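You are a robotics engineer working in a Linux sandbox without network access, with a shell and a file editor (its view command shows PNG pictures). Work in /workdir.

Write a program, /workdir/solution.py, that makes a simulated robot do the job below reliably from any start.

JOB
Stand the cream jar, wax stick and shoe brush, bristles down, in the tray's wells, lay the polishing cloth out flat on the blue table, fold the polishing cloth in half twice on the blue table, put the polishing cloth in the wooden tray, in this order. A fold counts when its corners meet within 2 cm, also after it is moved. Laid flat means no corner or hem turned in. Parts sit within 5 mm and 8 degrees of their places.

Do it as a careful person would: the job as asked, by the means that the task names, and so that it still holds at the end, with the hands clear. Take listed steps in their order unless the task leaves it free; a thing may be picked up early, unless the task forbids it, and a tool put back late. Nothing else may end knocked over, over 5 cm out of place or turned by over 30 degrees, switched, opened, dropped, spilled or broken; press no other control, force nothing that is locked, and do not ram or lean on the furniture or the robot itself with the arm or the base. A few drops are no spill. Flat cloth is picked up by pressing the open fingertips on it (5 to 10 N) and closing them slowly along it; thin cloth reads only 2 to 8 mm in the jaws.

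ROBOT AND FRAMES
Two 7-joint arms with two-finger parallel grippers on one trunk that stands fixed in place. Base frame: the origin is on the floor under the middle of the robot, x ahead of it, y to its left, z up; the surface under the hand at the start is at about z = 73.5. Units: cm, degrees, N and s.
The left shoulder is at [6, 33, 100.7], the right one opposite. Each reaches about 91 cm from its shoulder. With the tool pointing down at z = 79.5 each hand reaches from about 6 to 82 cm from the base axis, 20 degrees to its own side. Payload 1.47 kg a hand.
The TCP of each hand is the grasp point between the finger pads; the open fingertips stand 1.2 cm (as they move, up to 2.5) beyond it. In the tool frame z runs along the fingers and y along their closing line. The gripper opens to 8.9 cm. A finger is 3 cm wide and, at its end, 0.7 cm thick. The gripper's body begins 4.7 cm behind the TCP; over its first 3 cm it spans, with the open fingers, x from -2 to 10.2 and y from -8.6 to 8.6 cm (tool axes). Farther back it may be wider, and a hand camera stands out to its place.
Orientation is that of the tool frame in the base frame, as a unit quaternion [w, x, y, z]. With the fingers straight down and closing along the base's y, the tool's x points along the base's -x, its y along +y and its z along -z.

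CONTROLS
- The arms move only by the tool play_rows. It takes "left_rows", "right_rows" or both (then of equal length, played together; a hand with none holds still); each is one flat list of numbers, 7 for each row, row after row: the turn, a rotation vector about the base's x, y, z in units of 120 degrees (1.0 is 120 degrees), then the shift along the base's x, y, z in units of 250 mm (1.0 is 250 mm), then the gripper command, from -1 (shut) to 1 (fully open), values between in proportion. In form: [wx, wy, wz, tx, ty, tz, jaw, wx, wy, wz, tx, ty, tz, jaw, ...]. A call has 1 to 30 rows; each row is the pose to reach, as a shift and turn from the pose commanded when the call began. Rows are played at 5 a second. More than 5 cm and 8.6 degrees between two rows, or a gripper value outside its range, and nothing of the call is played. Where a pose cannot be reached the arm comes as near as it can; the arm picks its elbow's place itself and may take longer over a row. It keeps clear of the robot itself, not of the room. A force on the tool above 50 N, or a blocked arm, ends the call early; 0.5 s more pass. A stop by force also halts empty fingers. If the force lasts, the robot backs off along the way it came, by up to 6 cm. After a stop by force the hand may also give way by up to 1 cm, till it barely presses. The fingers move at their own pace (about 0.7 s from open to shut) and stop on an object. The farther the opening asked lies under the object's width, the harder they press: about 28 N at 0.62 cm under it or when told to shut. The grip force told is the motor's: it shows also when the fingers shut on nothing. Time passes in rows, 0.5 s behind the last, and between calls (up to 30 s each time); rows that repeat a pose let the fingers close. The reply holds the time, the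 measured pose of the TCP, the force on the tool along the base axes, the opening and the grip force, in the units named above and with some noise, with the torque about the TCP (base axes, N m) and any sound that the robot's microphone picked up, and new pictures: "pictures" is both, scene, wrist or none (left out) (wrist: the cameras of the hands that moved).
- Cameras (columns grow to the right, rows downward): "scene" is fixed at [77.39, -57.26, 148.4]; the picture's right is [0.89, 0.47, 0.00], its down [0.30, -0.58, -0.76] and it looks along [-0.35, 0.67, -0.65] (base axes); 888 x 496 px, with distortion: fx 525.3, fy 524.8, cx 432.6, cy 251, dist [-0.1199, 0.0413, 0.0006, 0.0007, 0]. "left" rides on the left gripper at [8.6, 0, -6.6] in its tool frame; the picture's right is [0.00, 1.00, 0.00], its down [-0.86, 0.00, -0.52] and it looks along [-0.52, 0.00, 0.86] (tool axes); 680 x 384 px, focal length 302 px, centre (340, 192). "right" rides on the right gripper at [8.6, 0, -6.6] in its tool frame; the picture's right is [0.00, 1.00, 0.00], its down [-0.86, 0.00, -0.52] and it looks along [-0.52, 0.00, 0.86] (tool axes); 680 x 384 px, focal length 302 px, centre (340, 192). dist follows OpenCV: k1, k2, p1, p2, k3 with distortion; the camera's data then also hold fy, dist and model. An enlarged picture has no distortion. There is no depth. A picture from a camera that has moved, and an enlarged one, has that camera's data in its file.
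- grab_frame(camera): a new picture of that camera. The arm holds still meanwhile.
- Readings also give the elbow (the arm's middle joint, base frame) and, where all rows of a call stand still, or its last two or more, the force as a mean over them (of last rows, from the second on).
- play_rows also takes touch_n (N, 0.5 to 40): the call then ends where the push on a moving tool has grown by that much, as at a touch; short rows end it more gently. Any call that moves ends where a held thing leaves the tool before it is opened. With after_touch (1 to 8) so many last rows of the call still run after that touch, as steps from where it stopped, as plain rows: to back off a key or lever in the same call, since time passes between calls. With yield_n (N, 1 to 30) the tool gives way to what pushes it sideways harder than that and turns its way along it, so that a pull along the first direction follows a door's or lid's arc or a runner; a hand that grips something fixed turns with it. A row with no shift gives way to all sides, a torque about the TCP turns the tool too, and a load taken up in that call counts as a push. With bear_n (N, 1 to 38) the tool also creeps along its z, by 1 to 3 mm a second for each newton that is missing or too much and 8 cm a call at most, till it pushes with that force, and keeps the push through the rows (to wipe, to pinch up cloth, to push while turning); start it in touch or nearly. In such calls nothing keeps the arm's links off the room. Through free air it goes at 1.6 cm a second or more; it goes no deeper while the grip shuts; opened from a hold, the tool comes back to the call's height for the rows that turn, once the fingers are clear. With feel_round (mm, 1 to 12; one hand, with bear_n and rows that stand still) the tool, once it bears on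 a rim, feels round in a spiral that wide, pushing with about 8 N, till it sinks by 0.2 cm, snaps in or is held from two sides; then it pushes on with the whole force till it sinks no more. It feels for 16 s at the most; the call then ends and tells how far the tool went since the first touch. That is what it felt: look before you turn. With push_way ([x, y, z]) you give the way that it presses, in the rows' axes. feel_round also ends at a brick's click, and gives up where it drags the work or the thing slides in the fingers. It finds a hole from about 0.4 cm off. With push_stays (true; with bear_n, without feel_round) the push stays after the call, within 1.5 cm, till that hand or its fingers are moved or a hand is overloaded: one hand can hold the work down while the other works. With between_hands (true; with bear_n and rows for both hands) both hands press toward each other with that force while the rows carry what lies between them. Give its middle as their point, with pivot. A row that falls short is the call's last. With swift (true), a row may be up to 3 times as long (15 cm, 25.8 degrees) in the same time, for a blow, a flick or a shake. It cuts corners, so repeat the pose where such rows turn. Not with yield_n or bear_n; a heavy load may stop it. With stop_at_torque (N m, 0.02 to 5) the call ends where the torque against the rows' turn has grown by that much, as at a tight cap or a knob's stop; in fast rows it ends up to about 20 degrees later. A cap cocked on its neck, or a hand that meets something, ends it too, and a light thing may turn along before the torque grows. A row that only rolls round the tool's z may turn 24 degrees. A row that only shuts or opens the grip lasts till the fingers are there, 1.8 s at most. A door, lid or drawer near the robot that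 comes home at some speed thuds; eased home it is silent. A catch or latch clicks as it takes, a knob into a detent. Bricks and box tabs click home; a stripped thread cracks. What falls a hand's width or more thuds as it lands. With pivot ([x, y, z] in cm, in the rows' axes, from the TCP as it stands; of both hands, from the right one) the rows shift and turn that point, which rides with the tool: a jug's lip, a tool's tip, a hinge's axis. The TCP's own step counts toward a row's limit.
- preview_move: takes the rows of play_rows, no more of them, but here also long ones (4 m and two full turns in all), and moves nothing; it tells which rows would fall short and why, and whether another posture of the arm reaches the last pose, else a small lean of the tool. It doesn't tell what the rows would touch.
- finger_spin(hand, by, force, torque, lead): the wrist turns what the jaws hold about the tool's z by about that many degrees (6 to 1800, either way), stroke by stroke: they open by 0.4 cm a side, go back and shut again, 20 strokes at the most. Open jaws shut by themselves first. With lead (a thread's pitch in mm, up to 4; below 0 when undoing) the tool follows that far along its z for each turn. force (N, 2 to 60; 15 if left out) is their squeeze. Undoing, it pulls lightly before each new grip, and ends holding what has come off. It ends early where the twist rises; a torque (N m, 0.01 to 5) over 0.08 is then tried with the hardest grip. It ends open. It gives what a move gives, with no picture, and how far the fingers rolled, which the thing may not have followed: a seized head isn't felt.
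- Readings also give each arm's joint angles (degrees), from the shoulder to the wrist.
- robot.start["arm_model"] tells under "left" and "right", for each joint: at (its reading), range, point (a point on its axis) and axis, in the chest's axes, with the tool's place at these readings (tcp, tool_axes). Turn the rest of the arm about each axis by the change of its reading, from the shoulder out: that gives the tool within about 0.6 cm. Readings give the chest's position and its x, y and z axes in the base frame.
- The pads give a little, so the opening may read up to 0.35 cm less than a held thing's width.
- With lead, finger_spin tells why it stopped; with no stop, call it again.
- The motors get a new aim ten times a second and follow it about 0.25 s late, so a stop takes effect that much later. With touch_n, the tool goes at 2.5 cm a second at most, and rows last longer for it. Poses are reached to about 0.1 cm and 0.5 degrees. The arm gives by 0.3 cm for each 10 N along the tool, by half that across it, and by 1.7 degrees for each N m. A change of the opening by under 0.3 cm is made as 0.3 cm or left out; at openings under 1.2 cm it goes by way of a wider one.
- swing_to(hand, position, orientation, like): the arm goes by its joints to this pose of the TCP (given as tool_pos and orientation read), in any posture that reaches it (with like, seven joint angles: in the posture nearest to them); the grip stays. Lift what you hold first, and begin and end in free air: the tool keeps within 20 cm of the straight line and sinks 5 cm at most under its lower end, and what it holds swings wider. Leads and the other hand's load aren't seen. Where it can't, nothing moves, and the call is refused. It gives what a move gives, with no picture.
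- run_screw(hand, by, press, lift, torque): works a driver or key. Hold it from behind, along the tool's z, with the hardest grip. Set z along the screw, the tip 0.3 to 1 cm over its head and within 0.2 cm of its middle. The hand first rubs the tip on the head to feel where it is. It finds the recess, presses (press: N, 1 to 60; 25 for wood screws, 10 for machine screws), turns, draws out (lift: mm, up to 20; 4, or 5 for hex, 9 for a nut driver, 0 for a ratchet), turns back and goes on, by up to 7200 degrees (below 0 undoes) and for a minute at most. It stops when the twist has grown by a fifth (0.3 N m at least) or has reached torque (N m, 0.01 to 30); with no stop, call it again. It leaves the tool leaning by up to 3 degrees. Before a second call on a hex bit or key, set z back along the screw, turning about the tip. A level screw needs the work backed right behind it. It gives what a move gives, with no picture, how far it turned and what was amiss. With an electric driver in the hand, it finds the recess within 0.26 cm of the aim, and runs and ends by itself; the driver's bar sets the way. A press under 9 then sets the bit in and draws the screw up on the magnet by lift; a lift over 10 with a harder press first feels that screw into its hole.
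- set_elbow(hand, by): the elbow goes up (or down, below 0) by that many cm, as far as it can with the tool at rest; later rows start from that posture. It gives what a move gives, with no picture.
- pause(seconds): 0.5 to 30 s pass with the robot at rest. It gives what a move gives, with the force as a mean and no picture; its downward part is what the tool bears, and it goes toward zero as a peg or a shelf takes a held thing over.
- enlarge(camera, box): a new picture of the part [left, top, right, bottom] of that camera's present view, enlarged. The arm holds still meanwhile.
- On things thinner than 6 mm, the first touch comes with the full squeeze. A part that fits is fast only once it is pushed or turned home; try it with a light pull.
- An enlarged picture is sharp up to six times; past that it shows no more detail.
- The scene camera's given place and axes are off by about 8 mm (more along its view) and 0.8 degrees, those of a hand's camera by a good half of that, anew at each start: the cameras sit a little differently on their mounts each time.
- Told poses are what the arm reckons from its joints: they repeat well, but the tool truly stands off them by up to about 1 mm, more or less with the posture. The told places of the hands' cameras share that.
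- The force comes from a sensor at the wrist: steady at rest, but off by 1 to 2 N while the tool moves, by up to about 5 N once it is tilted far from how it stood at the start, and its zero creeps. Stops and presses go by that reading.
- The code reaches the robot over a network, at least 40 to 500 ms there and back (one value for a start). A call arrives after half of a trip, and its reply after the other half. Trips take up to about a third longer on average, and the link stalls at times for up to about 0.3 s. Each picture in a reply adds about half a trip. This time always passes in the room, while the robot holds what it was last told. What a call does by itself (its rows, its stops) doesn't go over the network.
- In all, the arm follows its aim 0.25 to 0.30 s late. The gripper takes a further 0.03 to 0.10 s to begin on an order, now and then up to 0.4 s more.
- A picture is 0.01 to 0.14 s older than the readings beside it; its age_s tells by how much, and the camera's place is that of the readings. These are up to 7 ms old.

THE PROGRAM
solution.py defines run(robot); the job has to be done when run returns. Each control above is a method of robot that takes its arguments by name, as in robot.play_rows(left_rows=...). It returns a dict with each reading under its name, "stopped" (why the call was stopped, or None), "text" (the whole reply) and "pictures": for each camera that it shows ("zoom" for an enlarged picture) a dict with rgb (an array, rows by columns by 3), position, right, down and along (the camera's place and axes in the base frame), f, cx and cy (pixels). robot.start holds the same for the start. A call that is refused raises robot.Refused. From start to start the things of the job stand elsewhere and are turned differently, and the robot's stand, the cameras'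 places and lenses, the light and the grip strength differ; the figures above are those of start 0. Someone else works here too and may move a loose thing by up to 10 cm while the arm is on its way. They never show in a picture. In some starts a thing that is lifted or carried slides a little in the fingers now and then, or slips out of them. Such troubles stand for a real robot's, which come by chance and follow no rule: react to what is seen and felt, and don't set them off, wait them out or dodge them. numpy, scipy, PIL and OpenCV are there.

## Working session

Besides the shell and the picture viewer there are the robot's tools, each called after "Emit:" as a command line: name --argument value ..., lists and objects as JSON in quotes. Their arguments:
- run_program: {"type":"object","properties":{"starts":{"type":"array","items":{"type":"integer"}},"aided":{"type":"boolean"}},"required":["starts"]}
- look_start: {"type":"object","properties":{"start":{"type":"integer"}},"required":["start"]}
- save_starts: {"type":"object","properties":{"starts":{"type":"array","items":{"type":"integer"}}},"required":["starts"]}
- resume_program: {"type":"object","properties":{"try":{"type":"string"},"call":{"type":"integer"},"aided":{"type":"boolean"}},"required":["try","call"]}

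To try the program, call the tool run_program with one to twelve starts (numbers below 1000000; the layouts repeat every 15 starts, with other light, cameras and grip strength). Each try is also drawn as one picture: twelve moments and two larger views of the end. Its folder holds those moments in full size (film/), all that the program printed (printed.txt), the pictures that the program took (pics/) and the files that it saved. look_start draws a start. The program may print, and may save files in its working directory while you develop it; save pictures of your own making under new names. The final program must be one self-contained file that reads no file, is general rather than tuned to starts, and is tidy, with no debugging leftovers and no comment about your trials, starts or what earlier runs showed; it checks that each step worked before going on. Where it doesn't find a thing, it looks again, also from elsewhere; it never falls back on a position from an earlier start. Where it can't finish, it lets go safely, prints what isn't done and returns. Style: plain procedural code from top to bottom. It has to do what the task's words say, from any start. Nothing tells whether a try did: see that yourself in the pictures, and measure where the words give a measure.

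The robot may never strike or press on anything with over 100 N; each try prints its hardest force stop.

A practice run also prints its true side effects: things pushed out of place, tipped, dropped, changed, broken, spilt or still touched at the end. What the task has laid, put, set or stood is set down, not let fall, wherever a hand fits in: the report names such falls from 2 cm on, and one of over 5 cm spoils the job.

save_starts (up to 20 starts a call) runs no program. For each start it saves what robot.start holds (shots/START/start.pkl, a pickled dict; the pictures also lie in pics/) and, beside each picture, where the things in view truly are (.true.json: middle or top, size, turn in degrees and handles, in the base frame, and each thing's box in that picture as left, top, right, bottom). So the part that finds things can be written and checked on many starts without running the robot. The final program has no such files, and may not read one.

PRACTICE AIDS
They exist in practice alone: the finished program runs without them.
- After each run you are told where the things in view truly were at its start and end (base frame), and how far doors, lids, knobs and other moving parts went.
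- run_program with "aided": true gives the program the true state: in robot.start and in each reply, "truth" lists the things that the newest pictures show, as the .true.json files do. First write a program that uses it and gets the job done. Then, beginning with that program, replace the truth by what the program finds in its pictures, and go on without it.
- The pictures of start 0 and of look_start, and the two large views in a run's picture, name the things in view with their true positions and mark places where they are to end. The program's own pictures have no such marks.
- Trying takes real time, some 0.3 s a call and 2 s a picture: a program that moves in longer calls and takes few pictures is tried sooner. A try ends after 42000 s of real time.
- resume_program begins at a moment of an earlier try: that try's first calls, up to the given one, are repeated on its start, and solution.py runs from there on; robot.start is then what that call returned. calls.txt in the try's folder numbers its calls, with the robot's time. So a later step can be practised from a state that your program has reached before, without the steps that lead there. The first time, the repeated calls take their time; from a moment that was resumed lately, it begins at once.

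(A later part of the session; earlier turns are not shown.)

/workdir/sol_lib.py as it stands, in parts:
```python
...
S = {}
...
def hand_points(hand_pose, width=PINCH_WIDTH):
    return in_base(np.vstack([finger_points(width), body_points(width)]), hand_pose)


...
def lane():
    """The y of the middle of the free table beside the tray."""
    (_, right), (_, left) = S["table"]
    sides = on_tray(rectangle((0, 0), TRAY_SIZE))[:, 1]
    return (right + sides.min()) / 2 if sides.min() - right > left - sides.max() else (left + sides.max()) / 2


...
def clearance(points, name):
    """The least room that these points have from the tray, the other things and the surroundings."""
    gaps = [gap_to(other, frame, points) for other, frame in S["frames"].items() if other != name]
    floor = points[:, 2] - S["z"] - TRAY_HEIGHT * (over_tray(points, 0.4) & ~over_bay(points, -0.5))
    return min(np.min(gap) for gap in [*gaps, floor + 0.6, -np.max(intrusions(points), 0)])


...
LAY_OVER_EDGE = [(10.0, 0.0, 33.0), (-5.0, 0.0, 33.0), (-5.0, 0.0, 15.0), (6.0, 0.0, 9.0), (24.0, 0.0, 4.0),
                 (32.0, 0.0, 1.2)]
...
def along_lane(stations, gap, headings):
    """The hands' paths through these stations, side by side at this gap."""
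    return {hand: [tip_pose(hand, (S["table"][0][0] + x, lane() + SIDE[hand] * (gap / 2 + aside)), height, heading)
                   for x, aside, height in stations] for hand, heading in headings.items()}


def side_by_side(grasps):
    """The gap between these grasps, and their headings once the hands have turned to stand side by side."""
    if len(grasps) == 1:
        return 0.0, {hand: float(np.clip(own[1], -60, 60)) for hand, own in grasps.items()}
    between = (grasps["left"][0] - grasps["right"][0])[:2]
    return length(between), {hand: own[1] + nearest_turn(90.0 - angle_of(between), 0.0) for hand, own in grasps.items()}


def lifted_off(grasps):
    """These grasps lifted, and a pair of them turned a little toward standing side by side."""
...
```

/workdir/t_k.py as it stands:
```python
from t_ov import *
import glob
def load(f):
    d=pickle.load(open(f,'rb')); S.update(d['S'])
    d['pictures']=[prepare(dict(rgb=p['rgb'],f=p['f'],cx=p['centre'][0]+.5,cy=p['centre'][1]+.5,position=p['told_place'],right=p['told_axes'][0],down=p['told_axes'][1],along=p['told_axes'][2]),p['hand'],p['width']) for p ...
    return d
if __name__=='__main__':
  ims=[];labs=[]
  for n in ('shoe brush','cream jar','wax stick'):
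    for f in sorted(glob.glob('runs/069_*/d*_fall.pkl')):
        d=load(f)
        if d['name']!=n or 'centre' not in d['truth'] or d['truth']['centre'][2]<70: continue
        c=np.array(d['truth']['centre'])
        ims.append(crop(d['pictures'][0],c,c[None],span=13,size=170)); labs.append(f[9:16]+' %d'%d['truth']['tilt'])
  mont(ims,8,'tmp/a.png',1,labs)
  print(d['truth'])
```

```bash
cd /workdir && sed -n 50,72p runs/087_start89/log.txt | cut -c1-200; cat src/e_spread.py
```

```text
[176/167 #77] unwind right [2.1, -9.8, 15.0, 127.7, -11.9, 32.8, 26.0]
[177/170 #79] LOOK ([[72.2, 10.0, 73.6], [72.5, -1.1, 73.6], [84.3, -7.2, 75.3], [70.6, 2.5, 73.7]], 0.17, 81.3)
[177/170 #79] choices (-8.0, [(array([77.,  6.]), -12)], 12.0)
[185/176 #82] bare 0.18
[191/191 #84] touched (array([0.1 , 0.  , 0.66]), np.float64(2.6))
[194/205 #85] closed (0.46, 3.7, np.float64(6.1))
[195/213 #86] lifted ('left', 0.19, 28.1)
[195/213 #86] LAY (12.0, -6.0, 39.0) ['left']
[218/279 #93] unwind right [3.3, -28.1, 17.5, 142.7, -4.3, 35.3, 23.9]
[219/282 #95] LOOK ([[66.9, 14.2, 73.9], [55.5, -7.0, 73.6], [46.9, -13.2, 73.6], [56.4, -4.2, 74.4]], 0.45, 78.3)
[219/282 #95] tray [51.93 25.    0.14] 0.83
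[219/282 #95] choices (0.3, [(array([67., 11.]), -26), (array([ 49., -10.]), -3)], 10.0)
[224/286 #97] bare 0.1
[232/305 #100] touched (array([ 0.07, -0.04,  0.24]), np.float64(1.3)) (array([0.03, 0.05, 0.24]), np.float64(0.4))
[235/320 #101] closed (0.34, 3.0, np.float64(5.8)) (0.42, 2.7, np.float64(6.5))
[237/329 #102] lifted ('left', 0.23, 27.8) ('right', 0.23, 28.2)
[237/329 #102] LAY (10.0, 0.0, 33.0) ['left', 'right']
[247/380 #105] taut 33.43 0.23 0.23
[272/492 #114] LOOK ([[67.4, 15.2, 73.6], [51.4, -5.7, 73.9], [68.3, -26.1, 73.6], [52.9, -3.5, 73.8]], 0.47, 75.7)
[272/492 #114] tray [51.18 25.67  2.7 ] 0.58
[272/494 #114] search_tray 0.31 [51.  26.5  2. ]
[272/494 #114] tray anew [51.09 26.33  3.17] 0.77
[272/494 #114] choices (6.9, [(array([68., 11.]), -20), (array([55., -4.]), -41)], 10.0)


# ---------------------------------------------------------------- handling the cloth

EMPTY, ONE_LAYER, TWO_LAYERS, FOUR_LAYERS, WEDGED = 0.1, 0.17, 0.225, 0.37, 0.8


def look_at_cloth(middle=None):
    """Pictures from both hands, looking down on the free part of the table."""
    middle = np.array([57.0, lane()] if middle is None else middle)
    views = {hand: reaching(hand, *view_pose(middle + [-5.0, SIDE[hand] * 13.0], 40.0)) for hand in HANDS}
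    move({hand: [raised(hand, 12.0), views[hand]] for hand in HANDS}, step=4.8,
         widths=dict.fromkeys(HANDS, FULL_OPEN), settle=2)
    for hand in HANDS:
        unwind(hand)
    pictures = [take_picture(hand) for hand in HANDS]
    note('LOOK', cloth_truth()); S['pictures'] = pictures  #DBG
    return pictures


def see_cloth(middle=None):
    """The cloth's outline on the table or in the tray, or None."""
    pictures = look_at_cloth(middle)
    line = cloth_outline(pictures)
    if line is None or over_tray(line, 2.0).any():
        pictures = look_at_cloth(S["tray"][:2] + [5.0, -3.0]) if line is None or over_bay(line.mean(0), 4.0) else pictures
        refresh_tray(pictures)
        line = cloth_outline(pictures, 1.0 if line is None or over_bay(line.mean(0)) else 0.2)
    return line
def cloth_truth():  #DBG
    t = tr('polishing cloth')  #DBG
    return (t['own_corners'], t['lies_open'], t['top_z']) if t else None  #DBG
def snap(tag):  #DBG
    S['truth'] = S['robot'].grab_frame(camera='scene').get('truth', []); note('snap', tag, cloth_truth(), *[(tcp(h), opening(h)) for h in HANDS])  #DBG
def peek(tag, hands):  #DBG
    for h in hands if len(hands) == 2 else (): cv2.imwrite('k%04d_%s_%s.jpg' % (S['calls'], tag, h), S['robot'].enlarge(camera=h, box=[200, 110, 480, 330])['pictures']['zoom']['rgb'][..., ::-1])  #DBG
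def dump(tag, **k):  #DBG
    pickle.dump({'S': {k: v for k, v in S.items() if k not in ('robot', 'now', 'pictures')}, **{a: [{x: y for x, y in p.items() if x in ('hand', 'width', 'rgb', 'f', 'centre', 'told_place', 'told_axes')} for p in b] if a == 'pictures' else b for a, b in k.items()}}, open('d%03d_%s.pkl' % (S['calls'], tag), 'wb'))  #DBG


def has_moved(line, picture):
    """Whether this picture shows bare table where the cloth's rim should be, unless that proved untrue just before."""
    rim = line + unit(np.roll(line, -5, 0) - np.roll(line, 5, 0))[:, ::-1] * [-0.8, 0.8]
    pixels = project(picture, np.c_[rim, np.full(len(rim), S["z"] + 0.2)])
    bare = sample(colours(picture)["blue"], pixels).sum() / max(sample(picture["clear"], pixels).sum(), 30)
    note('bare', bare)  #DBG
    moved = bare > 0.2 and length(line.mean(0) - S["alarm"]) > 0.5
    S["alarm"] = line.mean(0) if moved else S["alarm"]
    return moved


def pinch_pose(spot, heading, pitch=0.0, width=PINCH_WIDTH):
    """The pose at which the fingertips rest on the table at this spot."""
    lean = pitch * way(heading)
    axes = tool_axes(heading, lean)
    return pose(at_height(spot, 0.0) - tip_length(width) * axes[:, 2] + 1.2 * np.sign(pitch) * axes[:, 0], heading, lean)


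def pinch_options(line, corner):
    """For each hand the poses that pinch the cloth near an outline's corner, each with its cost."""
    cell, options = 0.1, {hand: [] for hand in HANDS}
    mask = cv2.fillPoly(np.zeros((200, 200), np.uint8), [np.int32(np.round((line - corner["tip"]) / cell)) + 100], 1)
    depth = cell * ndimage.distance_transform_edt(mask)
    offsets = np.mgrid[-6.4:6.5:0.2, -6.4:6.5:0.2].reshape(2, -1).T
    on_table = over_table(corner["tip"] + offsets, -2.5)
    for heading in angle_of(corner["legs"][0]) + np.arange(0, 360, 15):
        tips = rectangle((0, 0), (1.8, PINCH_WIDTH + 1.2)) @ about(UP, heading)[:2, :2].T
        fitting = offsets[on_table & (sample(depth, (offsets[:, None] + tips) / cell + 100).min(1) >= 0.6)]
        for hand in HANDS if len(fitting) else ():
            offset, own = fitting[np.argmin(length(fitting))], nearest_turn(heading, outward(hand, corner["tip"]))
            for pitch in sorted(range(-25, 26, 5), key=abs):
                hand_pose = pinch_pose(corner["tip"] + offset, own, pitch)
                cost = strain(hand, hand_pose) + abs(pitch) / 8 + length(offset) / 2
                if cost < np.inf and clearance(hand_points(hand_pose), None) > 0.4:
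                    options[hand].append((cost, hand_pose))
                    break
    return options


def rub(pushes, widths):
    """Open or shut the fingertips slowly, pressed down so far; a hand that slides keeps one of them at rest."""
    rows = {}
    for hand, push in pushes.items():
        start, slide, (_, y, z) = opening(hand), S["pinched"][hand][1], axes_now(hand).T
        rows[hand] = [[0, 0, 0, *(slide * (w - start) / 2 * y - (tip_length(w) - tip_length(start)) * z - push * UP) / 25,
                       jaw_command(w)] for w in [widths[0], *widths, widths[-1], widths[-1]]]
    S["width"].update(dict.fromkeys(pushes, widths[-1]))
    play(rows)


def hover_over(hand, grasp):
    return reaching(hand, *shifted(grasp, 7.0 * UP), spare=0.3)


def hover(grasps, line, width):
    """Bring the open hands over these grasps; tells whether the cloth is still where it was seen."""
    travel({hand: hover_over(hand, own) for hand, own in grasps.items()}, dict.fromkeys(grasps, width), height=10.0)
    return not has_moved(line, take_picture(next(iter(grasps))))


def come_down(grasps):
    """Lower the hands to these grasps, each till its fingertips touch."""
    move({hand: [shifted(own, 1.4 * UP)] for hand, own in grasps.items()}, step=0.5, settle=0, touch_n=6.0)
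    for hand, own in grasps.items():
        go(hand, shifted(own, -0.5 * UP), step=0.25, settle=0, touch_n=3.0)
    note('touched', *[(tcp(h) - grasps[h][0], force(h)[2]) for h in grasps])  #DBG


def pinch(grasps, push, slides):
    """Press the open fingertips on the cloth, close them and lift a little."""
    S["width"].update(dict.fromkeys(grasps, PINCH_WIDTH))
    come_down(grasps)
    S["pinched"].update({hand: (PINCH_WIDTH, slide) for hand, slide in zip(grasps, slides)})
    rub(dict.fromkeys(grasps, push), np.linspace(PINCH_WIDTH, 0.0, 8))
    note('closed', *[(opening(h), S['now'][h + '_grip_force'], force(h)[2]) for h in grasps])  #DBG
    move({hand: [shifted(pose_now(hand), 1.5 * UP)] for hand in grasps}, step=0.75, settle=2)
    note('lifted', *[(h, opening(h), S['now'][h + '_grip_force']) for h in grasps])  #DBG


def pinch_rim(grasps, line):
    """Pinch the cloth near its rim, with the inner fingers at rest; gives the hands that then hold it."""
    holding = []
    for attempt in range(3):
        inward = {hand: unit(line.mean(0) - own[0][:2]) for hand, own in grasps.items() if hand not in holding}
        pinch({hand: shifted(grasps[hand], 0.5 * attempt * np.append(own, 0.0)) for hand, own in inward.items()},
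              0.42, [np.clip(1.5 * own @ way(grasps[hand][1] + 90), -1, 1) for hand, own in inward.items()])
        holding = [hand for hand in grasps if opening(hand) >= ONE_LAYER]
        if len(holding) == len(grasps):
            break
        release([hand for hand in grasps if hand not in holding])
    return holding


def release(hands):
    """Set the pinched cloth down and rub the pinched ridge flat with the opening fingertips."""
    peek('2low', hands)  #DBG
    for hand in hands:
        touch_down(hand, tcp(hand)[2] - S["z"] - tip_length(0.0) + 0.2, push=2.5, step=0.25)
    peek('3down', hands)  #DBG
    rub(dict.fromkeys(hands, 0.12), [0.0, *np.linspace(1.0, min(S["pinched"][hands[0]][0] + 1.0, FULL_OPEN), 8)])
    peek('4open', hands)  #DBG
    move({hand: [raised(hand, 8.0)] for hand in hands}, step=2.0, settle=0)


def draw_cloth_away(pictures):
    """Press the open fingertips on the crumpled cloth and slide it away from the things that it crowds."""
    S["drawn"] += 1
    line, feet = cloth_outline(pictures, 1.0), np.array([frame[0][:2] for frame in S["frames"].values()])
    if line is None:
        return

    def depth(points):
        return np.array([cv2.pointPolygonTest(np.float32(line), point, True) for point in points.tolist()])

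    def crowding(shift):
        astray = ~over_table(line + shift, -1.0) | over_tray(line + shift, 1.0)
        return sum(depth(feet - share * shift).max() for share in (0.25, 0.5, 0.75, 1.0)) + 40 * astray.mean()

    shift = np.append(min(circle((0, 0), 7.0), key=crowding), 0.0)
    spots = map_points(line.min(0), line.max(0), 0.5, 0.0).reshape(-1, 3)[:, :2]
    spot = spots[np.argmax(np.minimum(depth(spots), cdist(spots, feet).min(1) - 4.0))]
    presses = [(hand, pinch_pose(spot, outward(hand, spot) + turn, pitch))
               for hand, turn, pitch in product(HANDS, range(-90, 91, 30), (0, 10, 20))]
    hand, press = min(presses, key=lambda own: strain(*own) + strain(own[0], shifted(own[1], shift))
                      + length(own[1][2]) / 10 + abs(unit(shift)[:2] @ way(own[1][1] + 90.0))
                      + 9.0 * (clearance(hand_points(own[1]), None) < 0.4) - SIDE[own[0]] * spot[1] / 20)
    note('draw away', hand, press, shift)  #DBG
    park(OTHER[hand])
    if hover({hand: press}, line, PINCH_WIDTH):
        come_down({hand: press})
        start = shifted(pose_now(hand), -0.2 * UP)
        go(hand, start, shifted(start, shift), step=0.5, touch_n=20.0)
        note('drawn', force(hand))  #DBG
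        go(hand, raised(hand, 10.0), step=1.5, settle=0)


def tip_pose(hand, xy, height, heading, lean=(0.0, 0.0)):
    """The pose with the shut fingertips at this place, leaning outward if need be."""
    tip = at_height(xy, height)
    _, _, lean = reaching(hand, tip - tip_length(0.0) * tool_axes(heading, lean)[:, 2], heading, lean, spare=0.8)
    return pose(tip - tip_length(0.0) * tool_axes(heading, lean)[:, 2], heading, lean)


# ---------------------------------------------------------------- laying the cloth out
# A lay is a list of stations: how far the fingertips are beyond the table's near edge, how far each hand is
# to its own side of where it would be in the lane, and how high.

LAY_BY_ONE = [(12.0, -6.0, 39.0), (4.0, -11.0, 39.0), (6.0, -10.0, 34.0), (23.0, 2.0, 14.0), (37.0, 12.0, 1.5)]
LAY_OVER_EDGE = [(10.0, 0.0, 33.0), (-5.0, 0.0, 33.0), (-5.0, 0.0, 15.0), (6.0, 0.0, 9.0), (24.0, 0.0, 4.0),
                 (32.0, 0.0, 1.2)]
LAY_TOWARD = [(38.0, 0.0, 33.0), (42.0, 0.0, 31.0), (42.0, 0.0, 27.5), (27.0, 0.0, 18.5), (11.0, 0.0, 3.3),
              (5.5, 0.0, 1.2)]
HALF_OPEN = 470.0


def along_lane(stations, gap, headings):
    """The hands' paths through these stations, side by side at this gap."""
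    return {hand: [tip_pose(hand, (S["table"][0][0] + x, lane() + SIDE[hand] * (gap / 2 + aside)), height, heading)
                   for x, aside, height in stations] for hand, heading in headings.items()}


def side_by_side(grasps):
    """The gap between these grasps, and their headings once the hands have turned to stand side by side."""
    if len(grasps) == 1:
        return 0.0, {hand: float(np.clip(own[1], -60, 60)) for hand, own in grasps.items()}
    between = (grasps["left"][0] - grasps["right"][0])[:2]
    return length(between), {hand: own[1] + nearest_turn(90.0 - angle_of(between), 0.0) for hand, own in grasps.items()}


def lifted_off(grasps):
    """These grasps lifted, and a pair of them turned a little toward standing side by side."""
    middle = np.mean([own[0] for own in grasps.values()], 0)
    turn = 0.25 * (side_by_side(grasps)[1]["left"] - grasps["left"][1]) if len(grasps) == 2 else 0.0
    over = middle + [min(0.0, 60.0 - middle[0]) / 2, 0.0, 14.0]
    return {hand: reaching(hand, over + about(UP, turn) @ (position - middle), heading + turn, lean)
            for hand, (position, heading, lean) in grasps.items()}


def hang_and_lay(hands, stations):
    """Lift the pinched cloth till it hangs free, draw it taut and lay it out through these stations."""
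    grasps = {hand: pose_now(hand) for hand in hands}
    gap, headings = side_by_side(grasps)
    stopped = (move({hand: [own] for hand, own in lifted_off(grasps).items()}, step=3.0, settle=0)
               or move(along_lane(stations[:1], gap, headings), step=3.0))
    if len(hands) == 2 and not stopped:
        move(along_lane(stations[:1], 34.0, headings), step=0.25, settle=0, touch_n=2.0)
        gap = side_by_side({hand: pose_now(hand) for hand in hands})[0] - 0.5
        note('taut', gap, opening('left'), opening('right')); peek('1taut', hands)  #DBG
    if stopped or move(along_lane(stations, gap, headings), step=2.5):
        put_cloth_down(hands)
    else:
        release(hands)


def put_cloth_down(hands):
    """After a carry has failed, lay the cloth down with a hand that still holds it."""
    holding = [hand for hand in hands if opening(hand) > EMPTY]
    note('put down', hands, holding)  #DBG
    if len(hands) == 2 and holding:
        set_jaws({OTHER[holding[0]]: PINCH_WIDTH})
        park(OTHER[holding[0]])
        hang_and_lay(holding[:1], LAY_BY_ONE)
    elif holding:
        release(holding)


def pinch_places(line):
    """The outline's most promising corners, and the ends of the straight edges that run from the best of them."""
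    places = sorted(outline_corners(line), key=lambda corner: -corner["likeness"] + corner["angle"] / 500)[:7]
    for corner, k in product(places[:3], (0, 1)):
        index = (corner["index"] + (1 - 2 * k) * int(corner["runs"][k] / 0.2 - 10)) % len(line)
        if corner["runs"][k] > 15 and min(length(line[index] - place["tip"]) for place in places) > 3:
            places.append({"tip": line[index], "legs": [corner["legs"][k]] * 2, "runs": [0.0, 0.0],
                           "angle": 180.0, "likeness": 0.0})
    for place in places:
        place["trust"] = 0.3 if any(length(place["tip"] - spot) < 8 for spot in S["doubtful"]) else 1.0
        place["odds"] = place["trust"] * place["likeness"]
        place["worth"] = 5 * place["odds"] + place["trust"] * np.clip((150 - place["angle"]) / 40, 0, 1.5)
        place["options"] = pinch_options(line, place)
    return places


def runs_to(corner, place):
    """Whether the outline runs straight from this corner to this place."""
    between = place["tip"] - corner["tip"]
    return any(leg @ unit(between) > 0.93 and run > 0.8 * length(between) - 1
               for leg, run in zip(corner["legs"], corner["runs"]))


def pinch_choices(line, crosswise, flip):
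    """Ways to pinch and lay the cloth, or only those that flip it over, by how much they promise to open it.

    A pair of places that lies along the lane, so that the cloth gets turned, is worth so much more.
    """
    places = pinch_places(line)
    choices = [(place["worth"] - cost - 7, {hand: own}, LAY_BY_ONE) for place, hand in product(places, HANDS)
               for cost, own in sorted(place["options"][hand], key=lambda option: option[0])[:1]]
    for a, b in product(places, places):
        between = a["tip"] - b["tip"]
        span, turn = length(between), nearest_turn(90.0 - angle_of(between), 0.0)
        beyond = cross(line.mean(0) - b["tip"], between) > 0
        if span < 13 or abs(turn) > 110 or max(a["trust"], b["trust"]) < 1 or flip and not beyond:
            continue
        side = 27.3 < span < 31.5 and max(a["angle"], b["angle"]) < 135 and (runs_to(a, b) or runs_to(b, a))
        stations = LAY_TOWARD if beyond and not flip and (side or area(line) > HALF_OPEN) else LAY_OVER_EDGE
        worth = (a["worth"] + b["worth"] + 6 * (a["odds"] * runs_to(a, b) + b["odds"] * runs_to(b, a)) * min(1.0, span / 27)
                 + 7 * side + (0.5 + 3 * side) * (not beyond) - max(0.0, span - 31) - abs(turn) / 90
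                 + crosswise * abs(between[0]) / span)
        options = [sorted(((cost + (0.3 + 4 * side) * abs(way(own[1] + turn)[1]) + max(0.0, abs(own[1] + turn) - 100) / 5, own)
                           for cost, own in place["options"][hand]), key=lambda option: option[0])[:8]
                   for hand, place in zip(HANDS, (a, b))]
        pairs = sorted(((worth - left_cost - right_cost, {"left": left, "right": right}, stations)
                        for (left_cost, left), (right_cost, right) in product(*options)), key=lambda pair: -pair[0])
        room = 2.5 + 5.0 * (between[0] / span) ** 2
        apart = (pair for pair in pairs if cdist(*map(hand_points, pair[1].values())).min() > room)
        choices += islice(apart, 2)
    note('choices', *[(round(float(c[0]), 1), [(o[0][:2].round(), round(o[1])) for o in c[1].values()], c[2][0][0]) for c in sorted(choices, key=lambda choice: -choice[0])[:1]])  #DBG
    return [choice[1:] for choice in sorted(choices, key=lambda choice: -choice[0])]


def can_lay(grasps, stations):
    """Whether the arms can reach these grasps and lay the cloth from them, with the idle one out of the way."""
    lifted, laying = lifted_off(grasps), along_lane(stations, *side_by_side(grasps))
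    paths = {hand: [*approach(hand, hover_over(hand, own), 10.0), own, lifted[hand], *laying[hand]]
             for hand, own in grasps.items()}
    park(*[hand for hand in HANDS if hand not in grasps])
    return reachable({hand: [kept_clear(own, PINCH_WIDTH) for own in poses] for hand, poses in paths.items()})


def lay_anew(line, crosswise, flip=False):
    """Pinch the cloth where it promises most and lay it out; tells whether it was turned meanwhile."""
    choice = next((own for own in pinch_choices(line, crosswise, flip)[:15] if can_lay(*own)), None)
    if choice is None:
        return False
    grasps, stations = choice
    dump('spread', pictures=S['pictures'], line=line, grasps=grasps, truth=cloth_truth())  #DBG
    if not hover(grasps, line, PINCH_WIDTH):
        return False
    peek('0hover', grasps)  #DBG
    holding = pinch_rim(grasps, line)
    note('LAY', stations[0], holding)  #DBG
    if len(holding) == 1:
        park(OTHER[holding[0]])
    if holding:
        hang_and_lay(holding, stations if len(holding) == 2 else LAY_BY_ONE)
    S["doubtful"] = [tcp(hand)[:2] for hand in holding or grasps]
    return len(holding) < 2 or abs(unit(grasps["left"][0] - grasps["right"][0])[0]) > 0.7


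def wipe_corner(line, corner):
    """Hold the cloth down with one open hand and stroke this corner outward with the other."""
    out, width = unit(corner - line.mean(0)), 2.0
    for hand, turn in product(sorted(HANDS, key=lambda own: -SIDE[own] * out[1]), (0.0, 180.0)):
        heading = nearest_turn(angle_of(out) + 90.0, SIDE[hand] * 60.0, 180.0) - SIDE[hand] * turn
        presses = {hand: pinch_pose(corner - 4.0 * out, heading, width=width),
                   OTHER[hand]: pinch_pose(corner - 19.0 * out, -SIDE[hand] * 60.0, width=width)}
        stroke = shifted(presses[hand], np.append(9.0 * out, 0.0))
        if clearance(hand_points(stroke), None) > 0.3 and reachable(
                {own: [*approach(own, hover_over(own, press), 10.0), press, stroke if own == hand else press]
                 for own, press in presses.items()}):
            break
    else:
        return
    if hover(presses, line, width):
        come_down(presses)
        set_jaws({OTHER[hand]: width}, wait=8, bear_n=24.0, push_stays=True)
        start = shifted(pose_now(hand), -0.4 * UP)
        go(hand, start, shifted(start, np.append(9.0 * out, 0.0)), step=0.3, touch_n=20.0)
        note('wiped', force(hand), force(OTHER[hand])); snap('w')  #DBG
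        move({own: [raised(own, 8.0)] for own in HANDS}, step=1.0, widths=dict.fromkeys(HANDS, PINCH_WIDTH))
        S["doubtful"] = [corner]


def spread_cloth():
    """Hang and lay the cloth till it lies flat; gives its outline, or None."""
    S["doubtful"], unturned, nearly, wipes, wiped = [], 0, 0, 0, False
    for attempt in range(60):
        line = see_cloth(None if attempt else (66.0, lane()))
        if time.time() - LOG[1] > 3600: return None  #DBG
        if line is None:
            continue
        stuck = stuck_corner(line) if wipes < 4 else None
        if stuck is not None and wiped:
            S["doubtful"], wiped = [stuck], False
            lay_anew(line, 0.0, flip=True)
        elif stuck is not None:
            dump('wipe', pictures=S['pictures'], line=line, truth=cloth_truth())  #DBG
            wipe_corner(line, stuck)
            wipes, wiped = wipes + 1, True
        elif is_flat(line, 0.15 * max(0, nearly + wipes - 2)):
            dump('flat', pictures=S['pictures'], line=line, truth=cloth_truth())  #DBG
            return line
        else:
            nearly += is_flat(line, 1.0)
            turned = lay_anew(line, 3.0 * unturned)
            unturned = 0 if turned or area(line) < HALF_OPEN else unturned + 1
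    return None
```

```bash
cd /workdir && ls runs/087_start89 | head -30; cat mont.py | head -30; sed -n '102,122p' runs/087_start89/calls.txt | cut -c1-200
```

```text
calls.txt
d080_spread.pkl
d095_spread.pkl
d114_spread.pkl
d133_spread.pkl
d152_spread.pkl
d171_spread.pkl
d189_spread.pkl
d208_flat.pkl
d225_see.pkl
d227_see.pkl
d237_see.pkl
d240_end.pkl
d248_bit.pkl
d253_far.pkl
d263_see.pkl
d265_see.pkl
d276_see.pkl
d279_end.pkl
d289_see.pkl
d292_end.pkl
d300_bit.pkl
d306_hang.pkl
d318_see.pkl
film
film.png
k0097_0hover_left.jpg
k0097_0hover_right.jpg
k0105_1taut_left.jpg
k0105_1taut_right.jpg
import sys,cv2,numpy as np
def mont(files,cols,out,scale=1.0,labels=None):
    ims=[cv2.imread(f) if isinstance(f,str) else f for f in files]
    ims=[cv2.resize(i,None,fx=scale,fy=scale,interpolation=cv2.INTER_AREA) for i in ims]
    h=max(i.shape[0] for i in ims); w=max(i.shape[1] for i in ims)
    rows=(len(ims)+cols-1)//cols
    M=np.zeros((rows*h,cols*w,3),np.uint8)
    for k,i in enumerate(ims):
        r,c=divmod(k,cols); M[r*h:r*h+i.shape[0],c*w:c*w+i.shape[1]]=i
        l=labels[k] if labels else (files[k][-28:] if isinstance(files[k],str) else str(k))
        cv2.putText(M,l,(c*w+3,r*h+14),0,0.45,(0,0,0),3);cv2.putText(M,l,(c*w+3,r*h+14),0,0.45,(0,255,0),1)
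    cv2.imwrite(out,M)
if __name__=='__main__':
    mont(sys.argv[4:],int(sys.argv[2]),sys.argv[1],float(sys.argv[3]))
102 219.7 s grab_frame
103 220.5 s preview_move
104 223.5 s play_rows
105 223.7 s grab_frame
106 224.1 s enlarge
107 224.5 s enlarge
108 227.8 s play_rows
109 230.0 s play_rows
110 232.2 s play_rows
111 235.2 s play_rows
112 236.8 s play_rows
113 238.7 s play_rows
114 241.5 s play_rows
115 247.0 s play_rows
116 247.3 s enlarge
117 247.7 s enlarge
118 255.3 s play_rows
119 257.3 s play_rows
120 257.8 s enlarge
121 258.1 s enlarge
122 260.4 s play_rows
```

```bash
cd /workdir && python3 mont.py tmp/a.png 3 0.55 $(ls runs/087_start89/k009*left.jpg runs/087_start89/k010*left.jpg runs/087_start89/k011[0-2]*left.jpg) && python3 -c "
from t_k import *
d=load('runs/087_start89/d095_spread.pkl'); print(d['grasps'], lane(), S['table'])
g=d['grasps']; print(side_by_side(g)); 
lo=lifted_off(g); print(lo)
for s in np.linspace(0,1,8):
    p=[a+(b-a)*s for a,b in zip(g['left'],lo['left'])]; print(round(s,2), clearance(hand_points(p,0.3),None))
L=along_lane(LAY_OVER_EDGE,33.4,side_by_side(g)[1])
for p in L['left']: print(p, clearance(hand_points(p,5),None))
"
```

```text
{'left': (array([66.91, 10.74, 75.86]), -25.781750272357613, array([ 0., -0.])), 'right': (array([ 49.11, -10.34,  75.86]), -3.3952188810036095, array([ 0., -0.]))} -5.81839673661825 [[ 34.6 -26.6]
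 [ 84.2  37.8]]
(np.float64(27.58942218921562), {'left': 14.411818110752577, 'right': 36.79834950210658})
{'left': (array([64.94, 12.13, 89.86]), -15.733358176580065, array([ 0., -0.])), 'right': (array([ 51.08, -11.73,  89.86]), 6.653173214773938, array([0., 0.]))}
0.0 0.5250000000000113
0.14 2.5250000000000115
0.29 4.456097921125132
0.43 4.364187524003938
0.57 4.3953904228079415
0.71 5.1876577337371526
0.86 6.5386737529035255
1.0 8.170872466120443
(array([ 44.6 ,  10.88, 108.92]), 14.411818110752577, array([0., 0.])) 28.170934858606618
(array([ 29.6 ,  10.88, 108.92]), 14.411818110752577, array([0., 0.])) 28.170934858606618
(array([29.6 , 10.88, 90.92]), 14.411818110752577, array([0., 0.])) 15.750000000000005
(array([40.6 , 10.88, 84.92]), 14.411818110752577, array([0., 0.])) 8.650000000000006
(array([58.6 , 10.88, 79.92]), 14.411818110752577, array([0., 0.])) 2.346464229436768
(array([66.6 , 10.88, 77.12]), 14.411818110752577, array([0., 0.])) 1.9500000000000086
```

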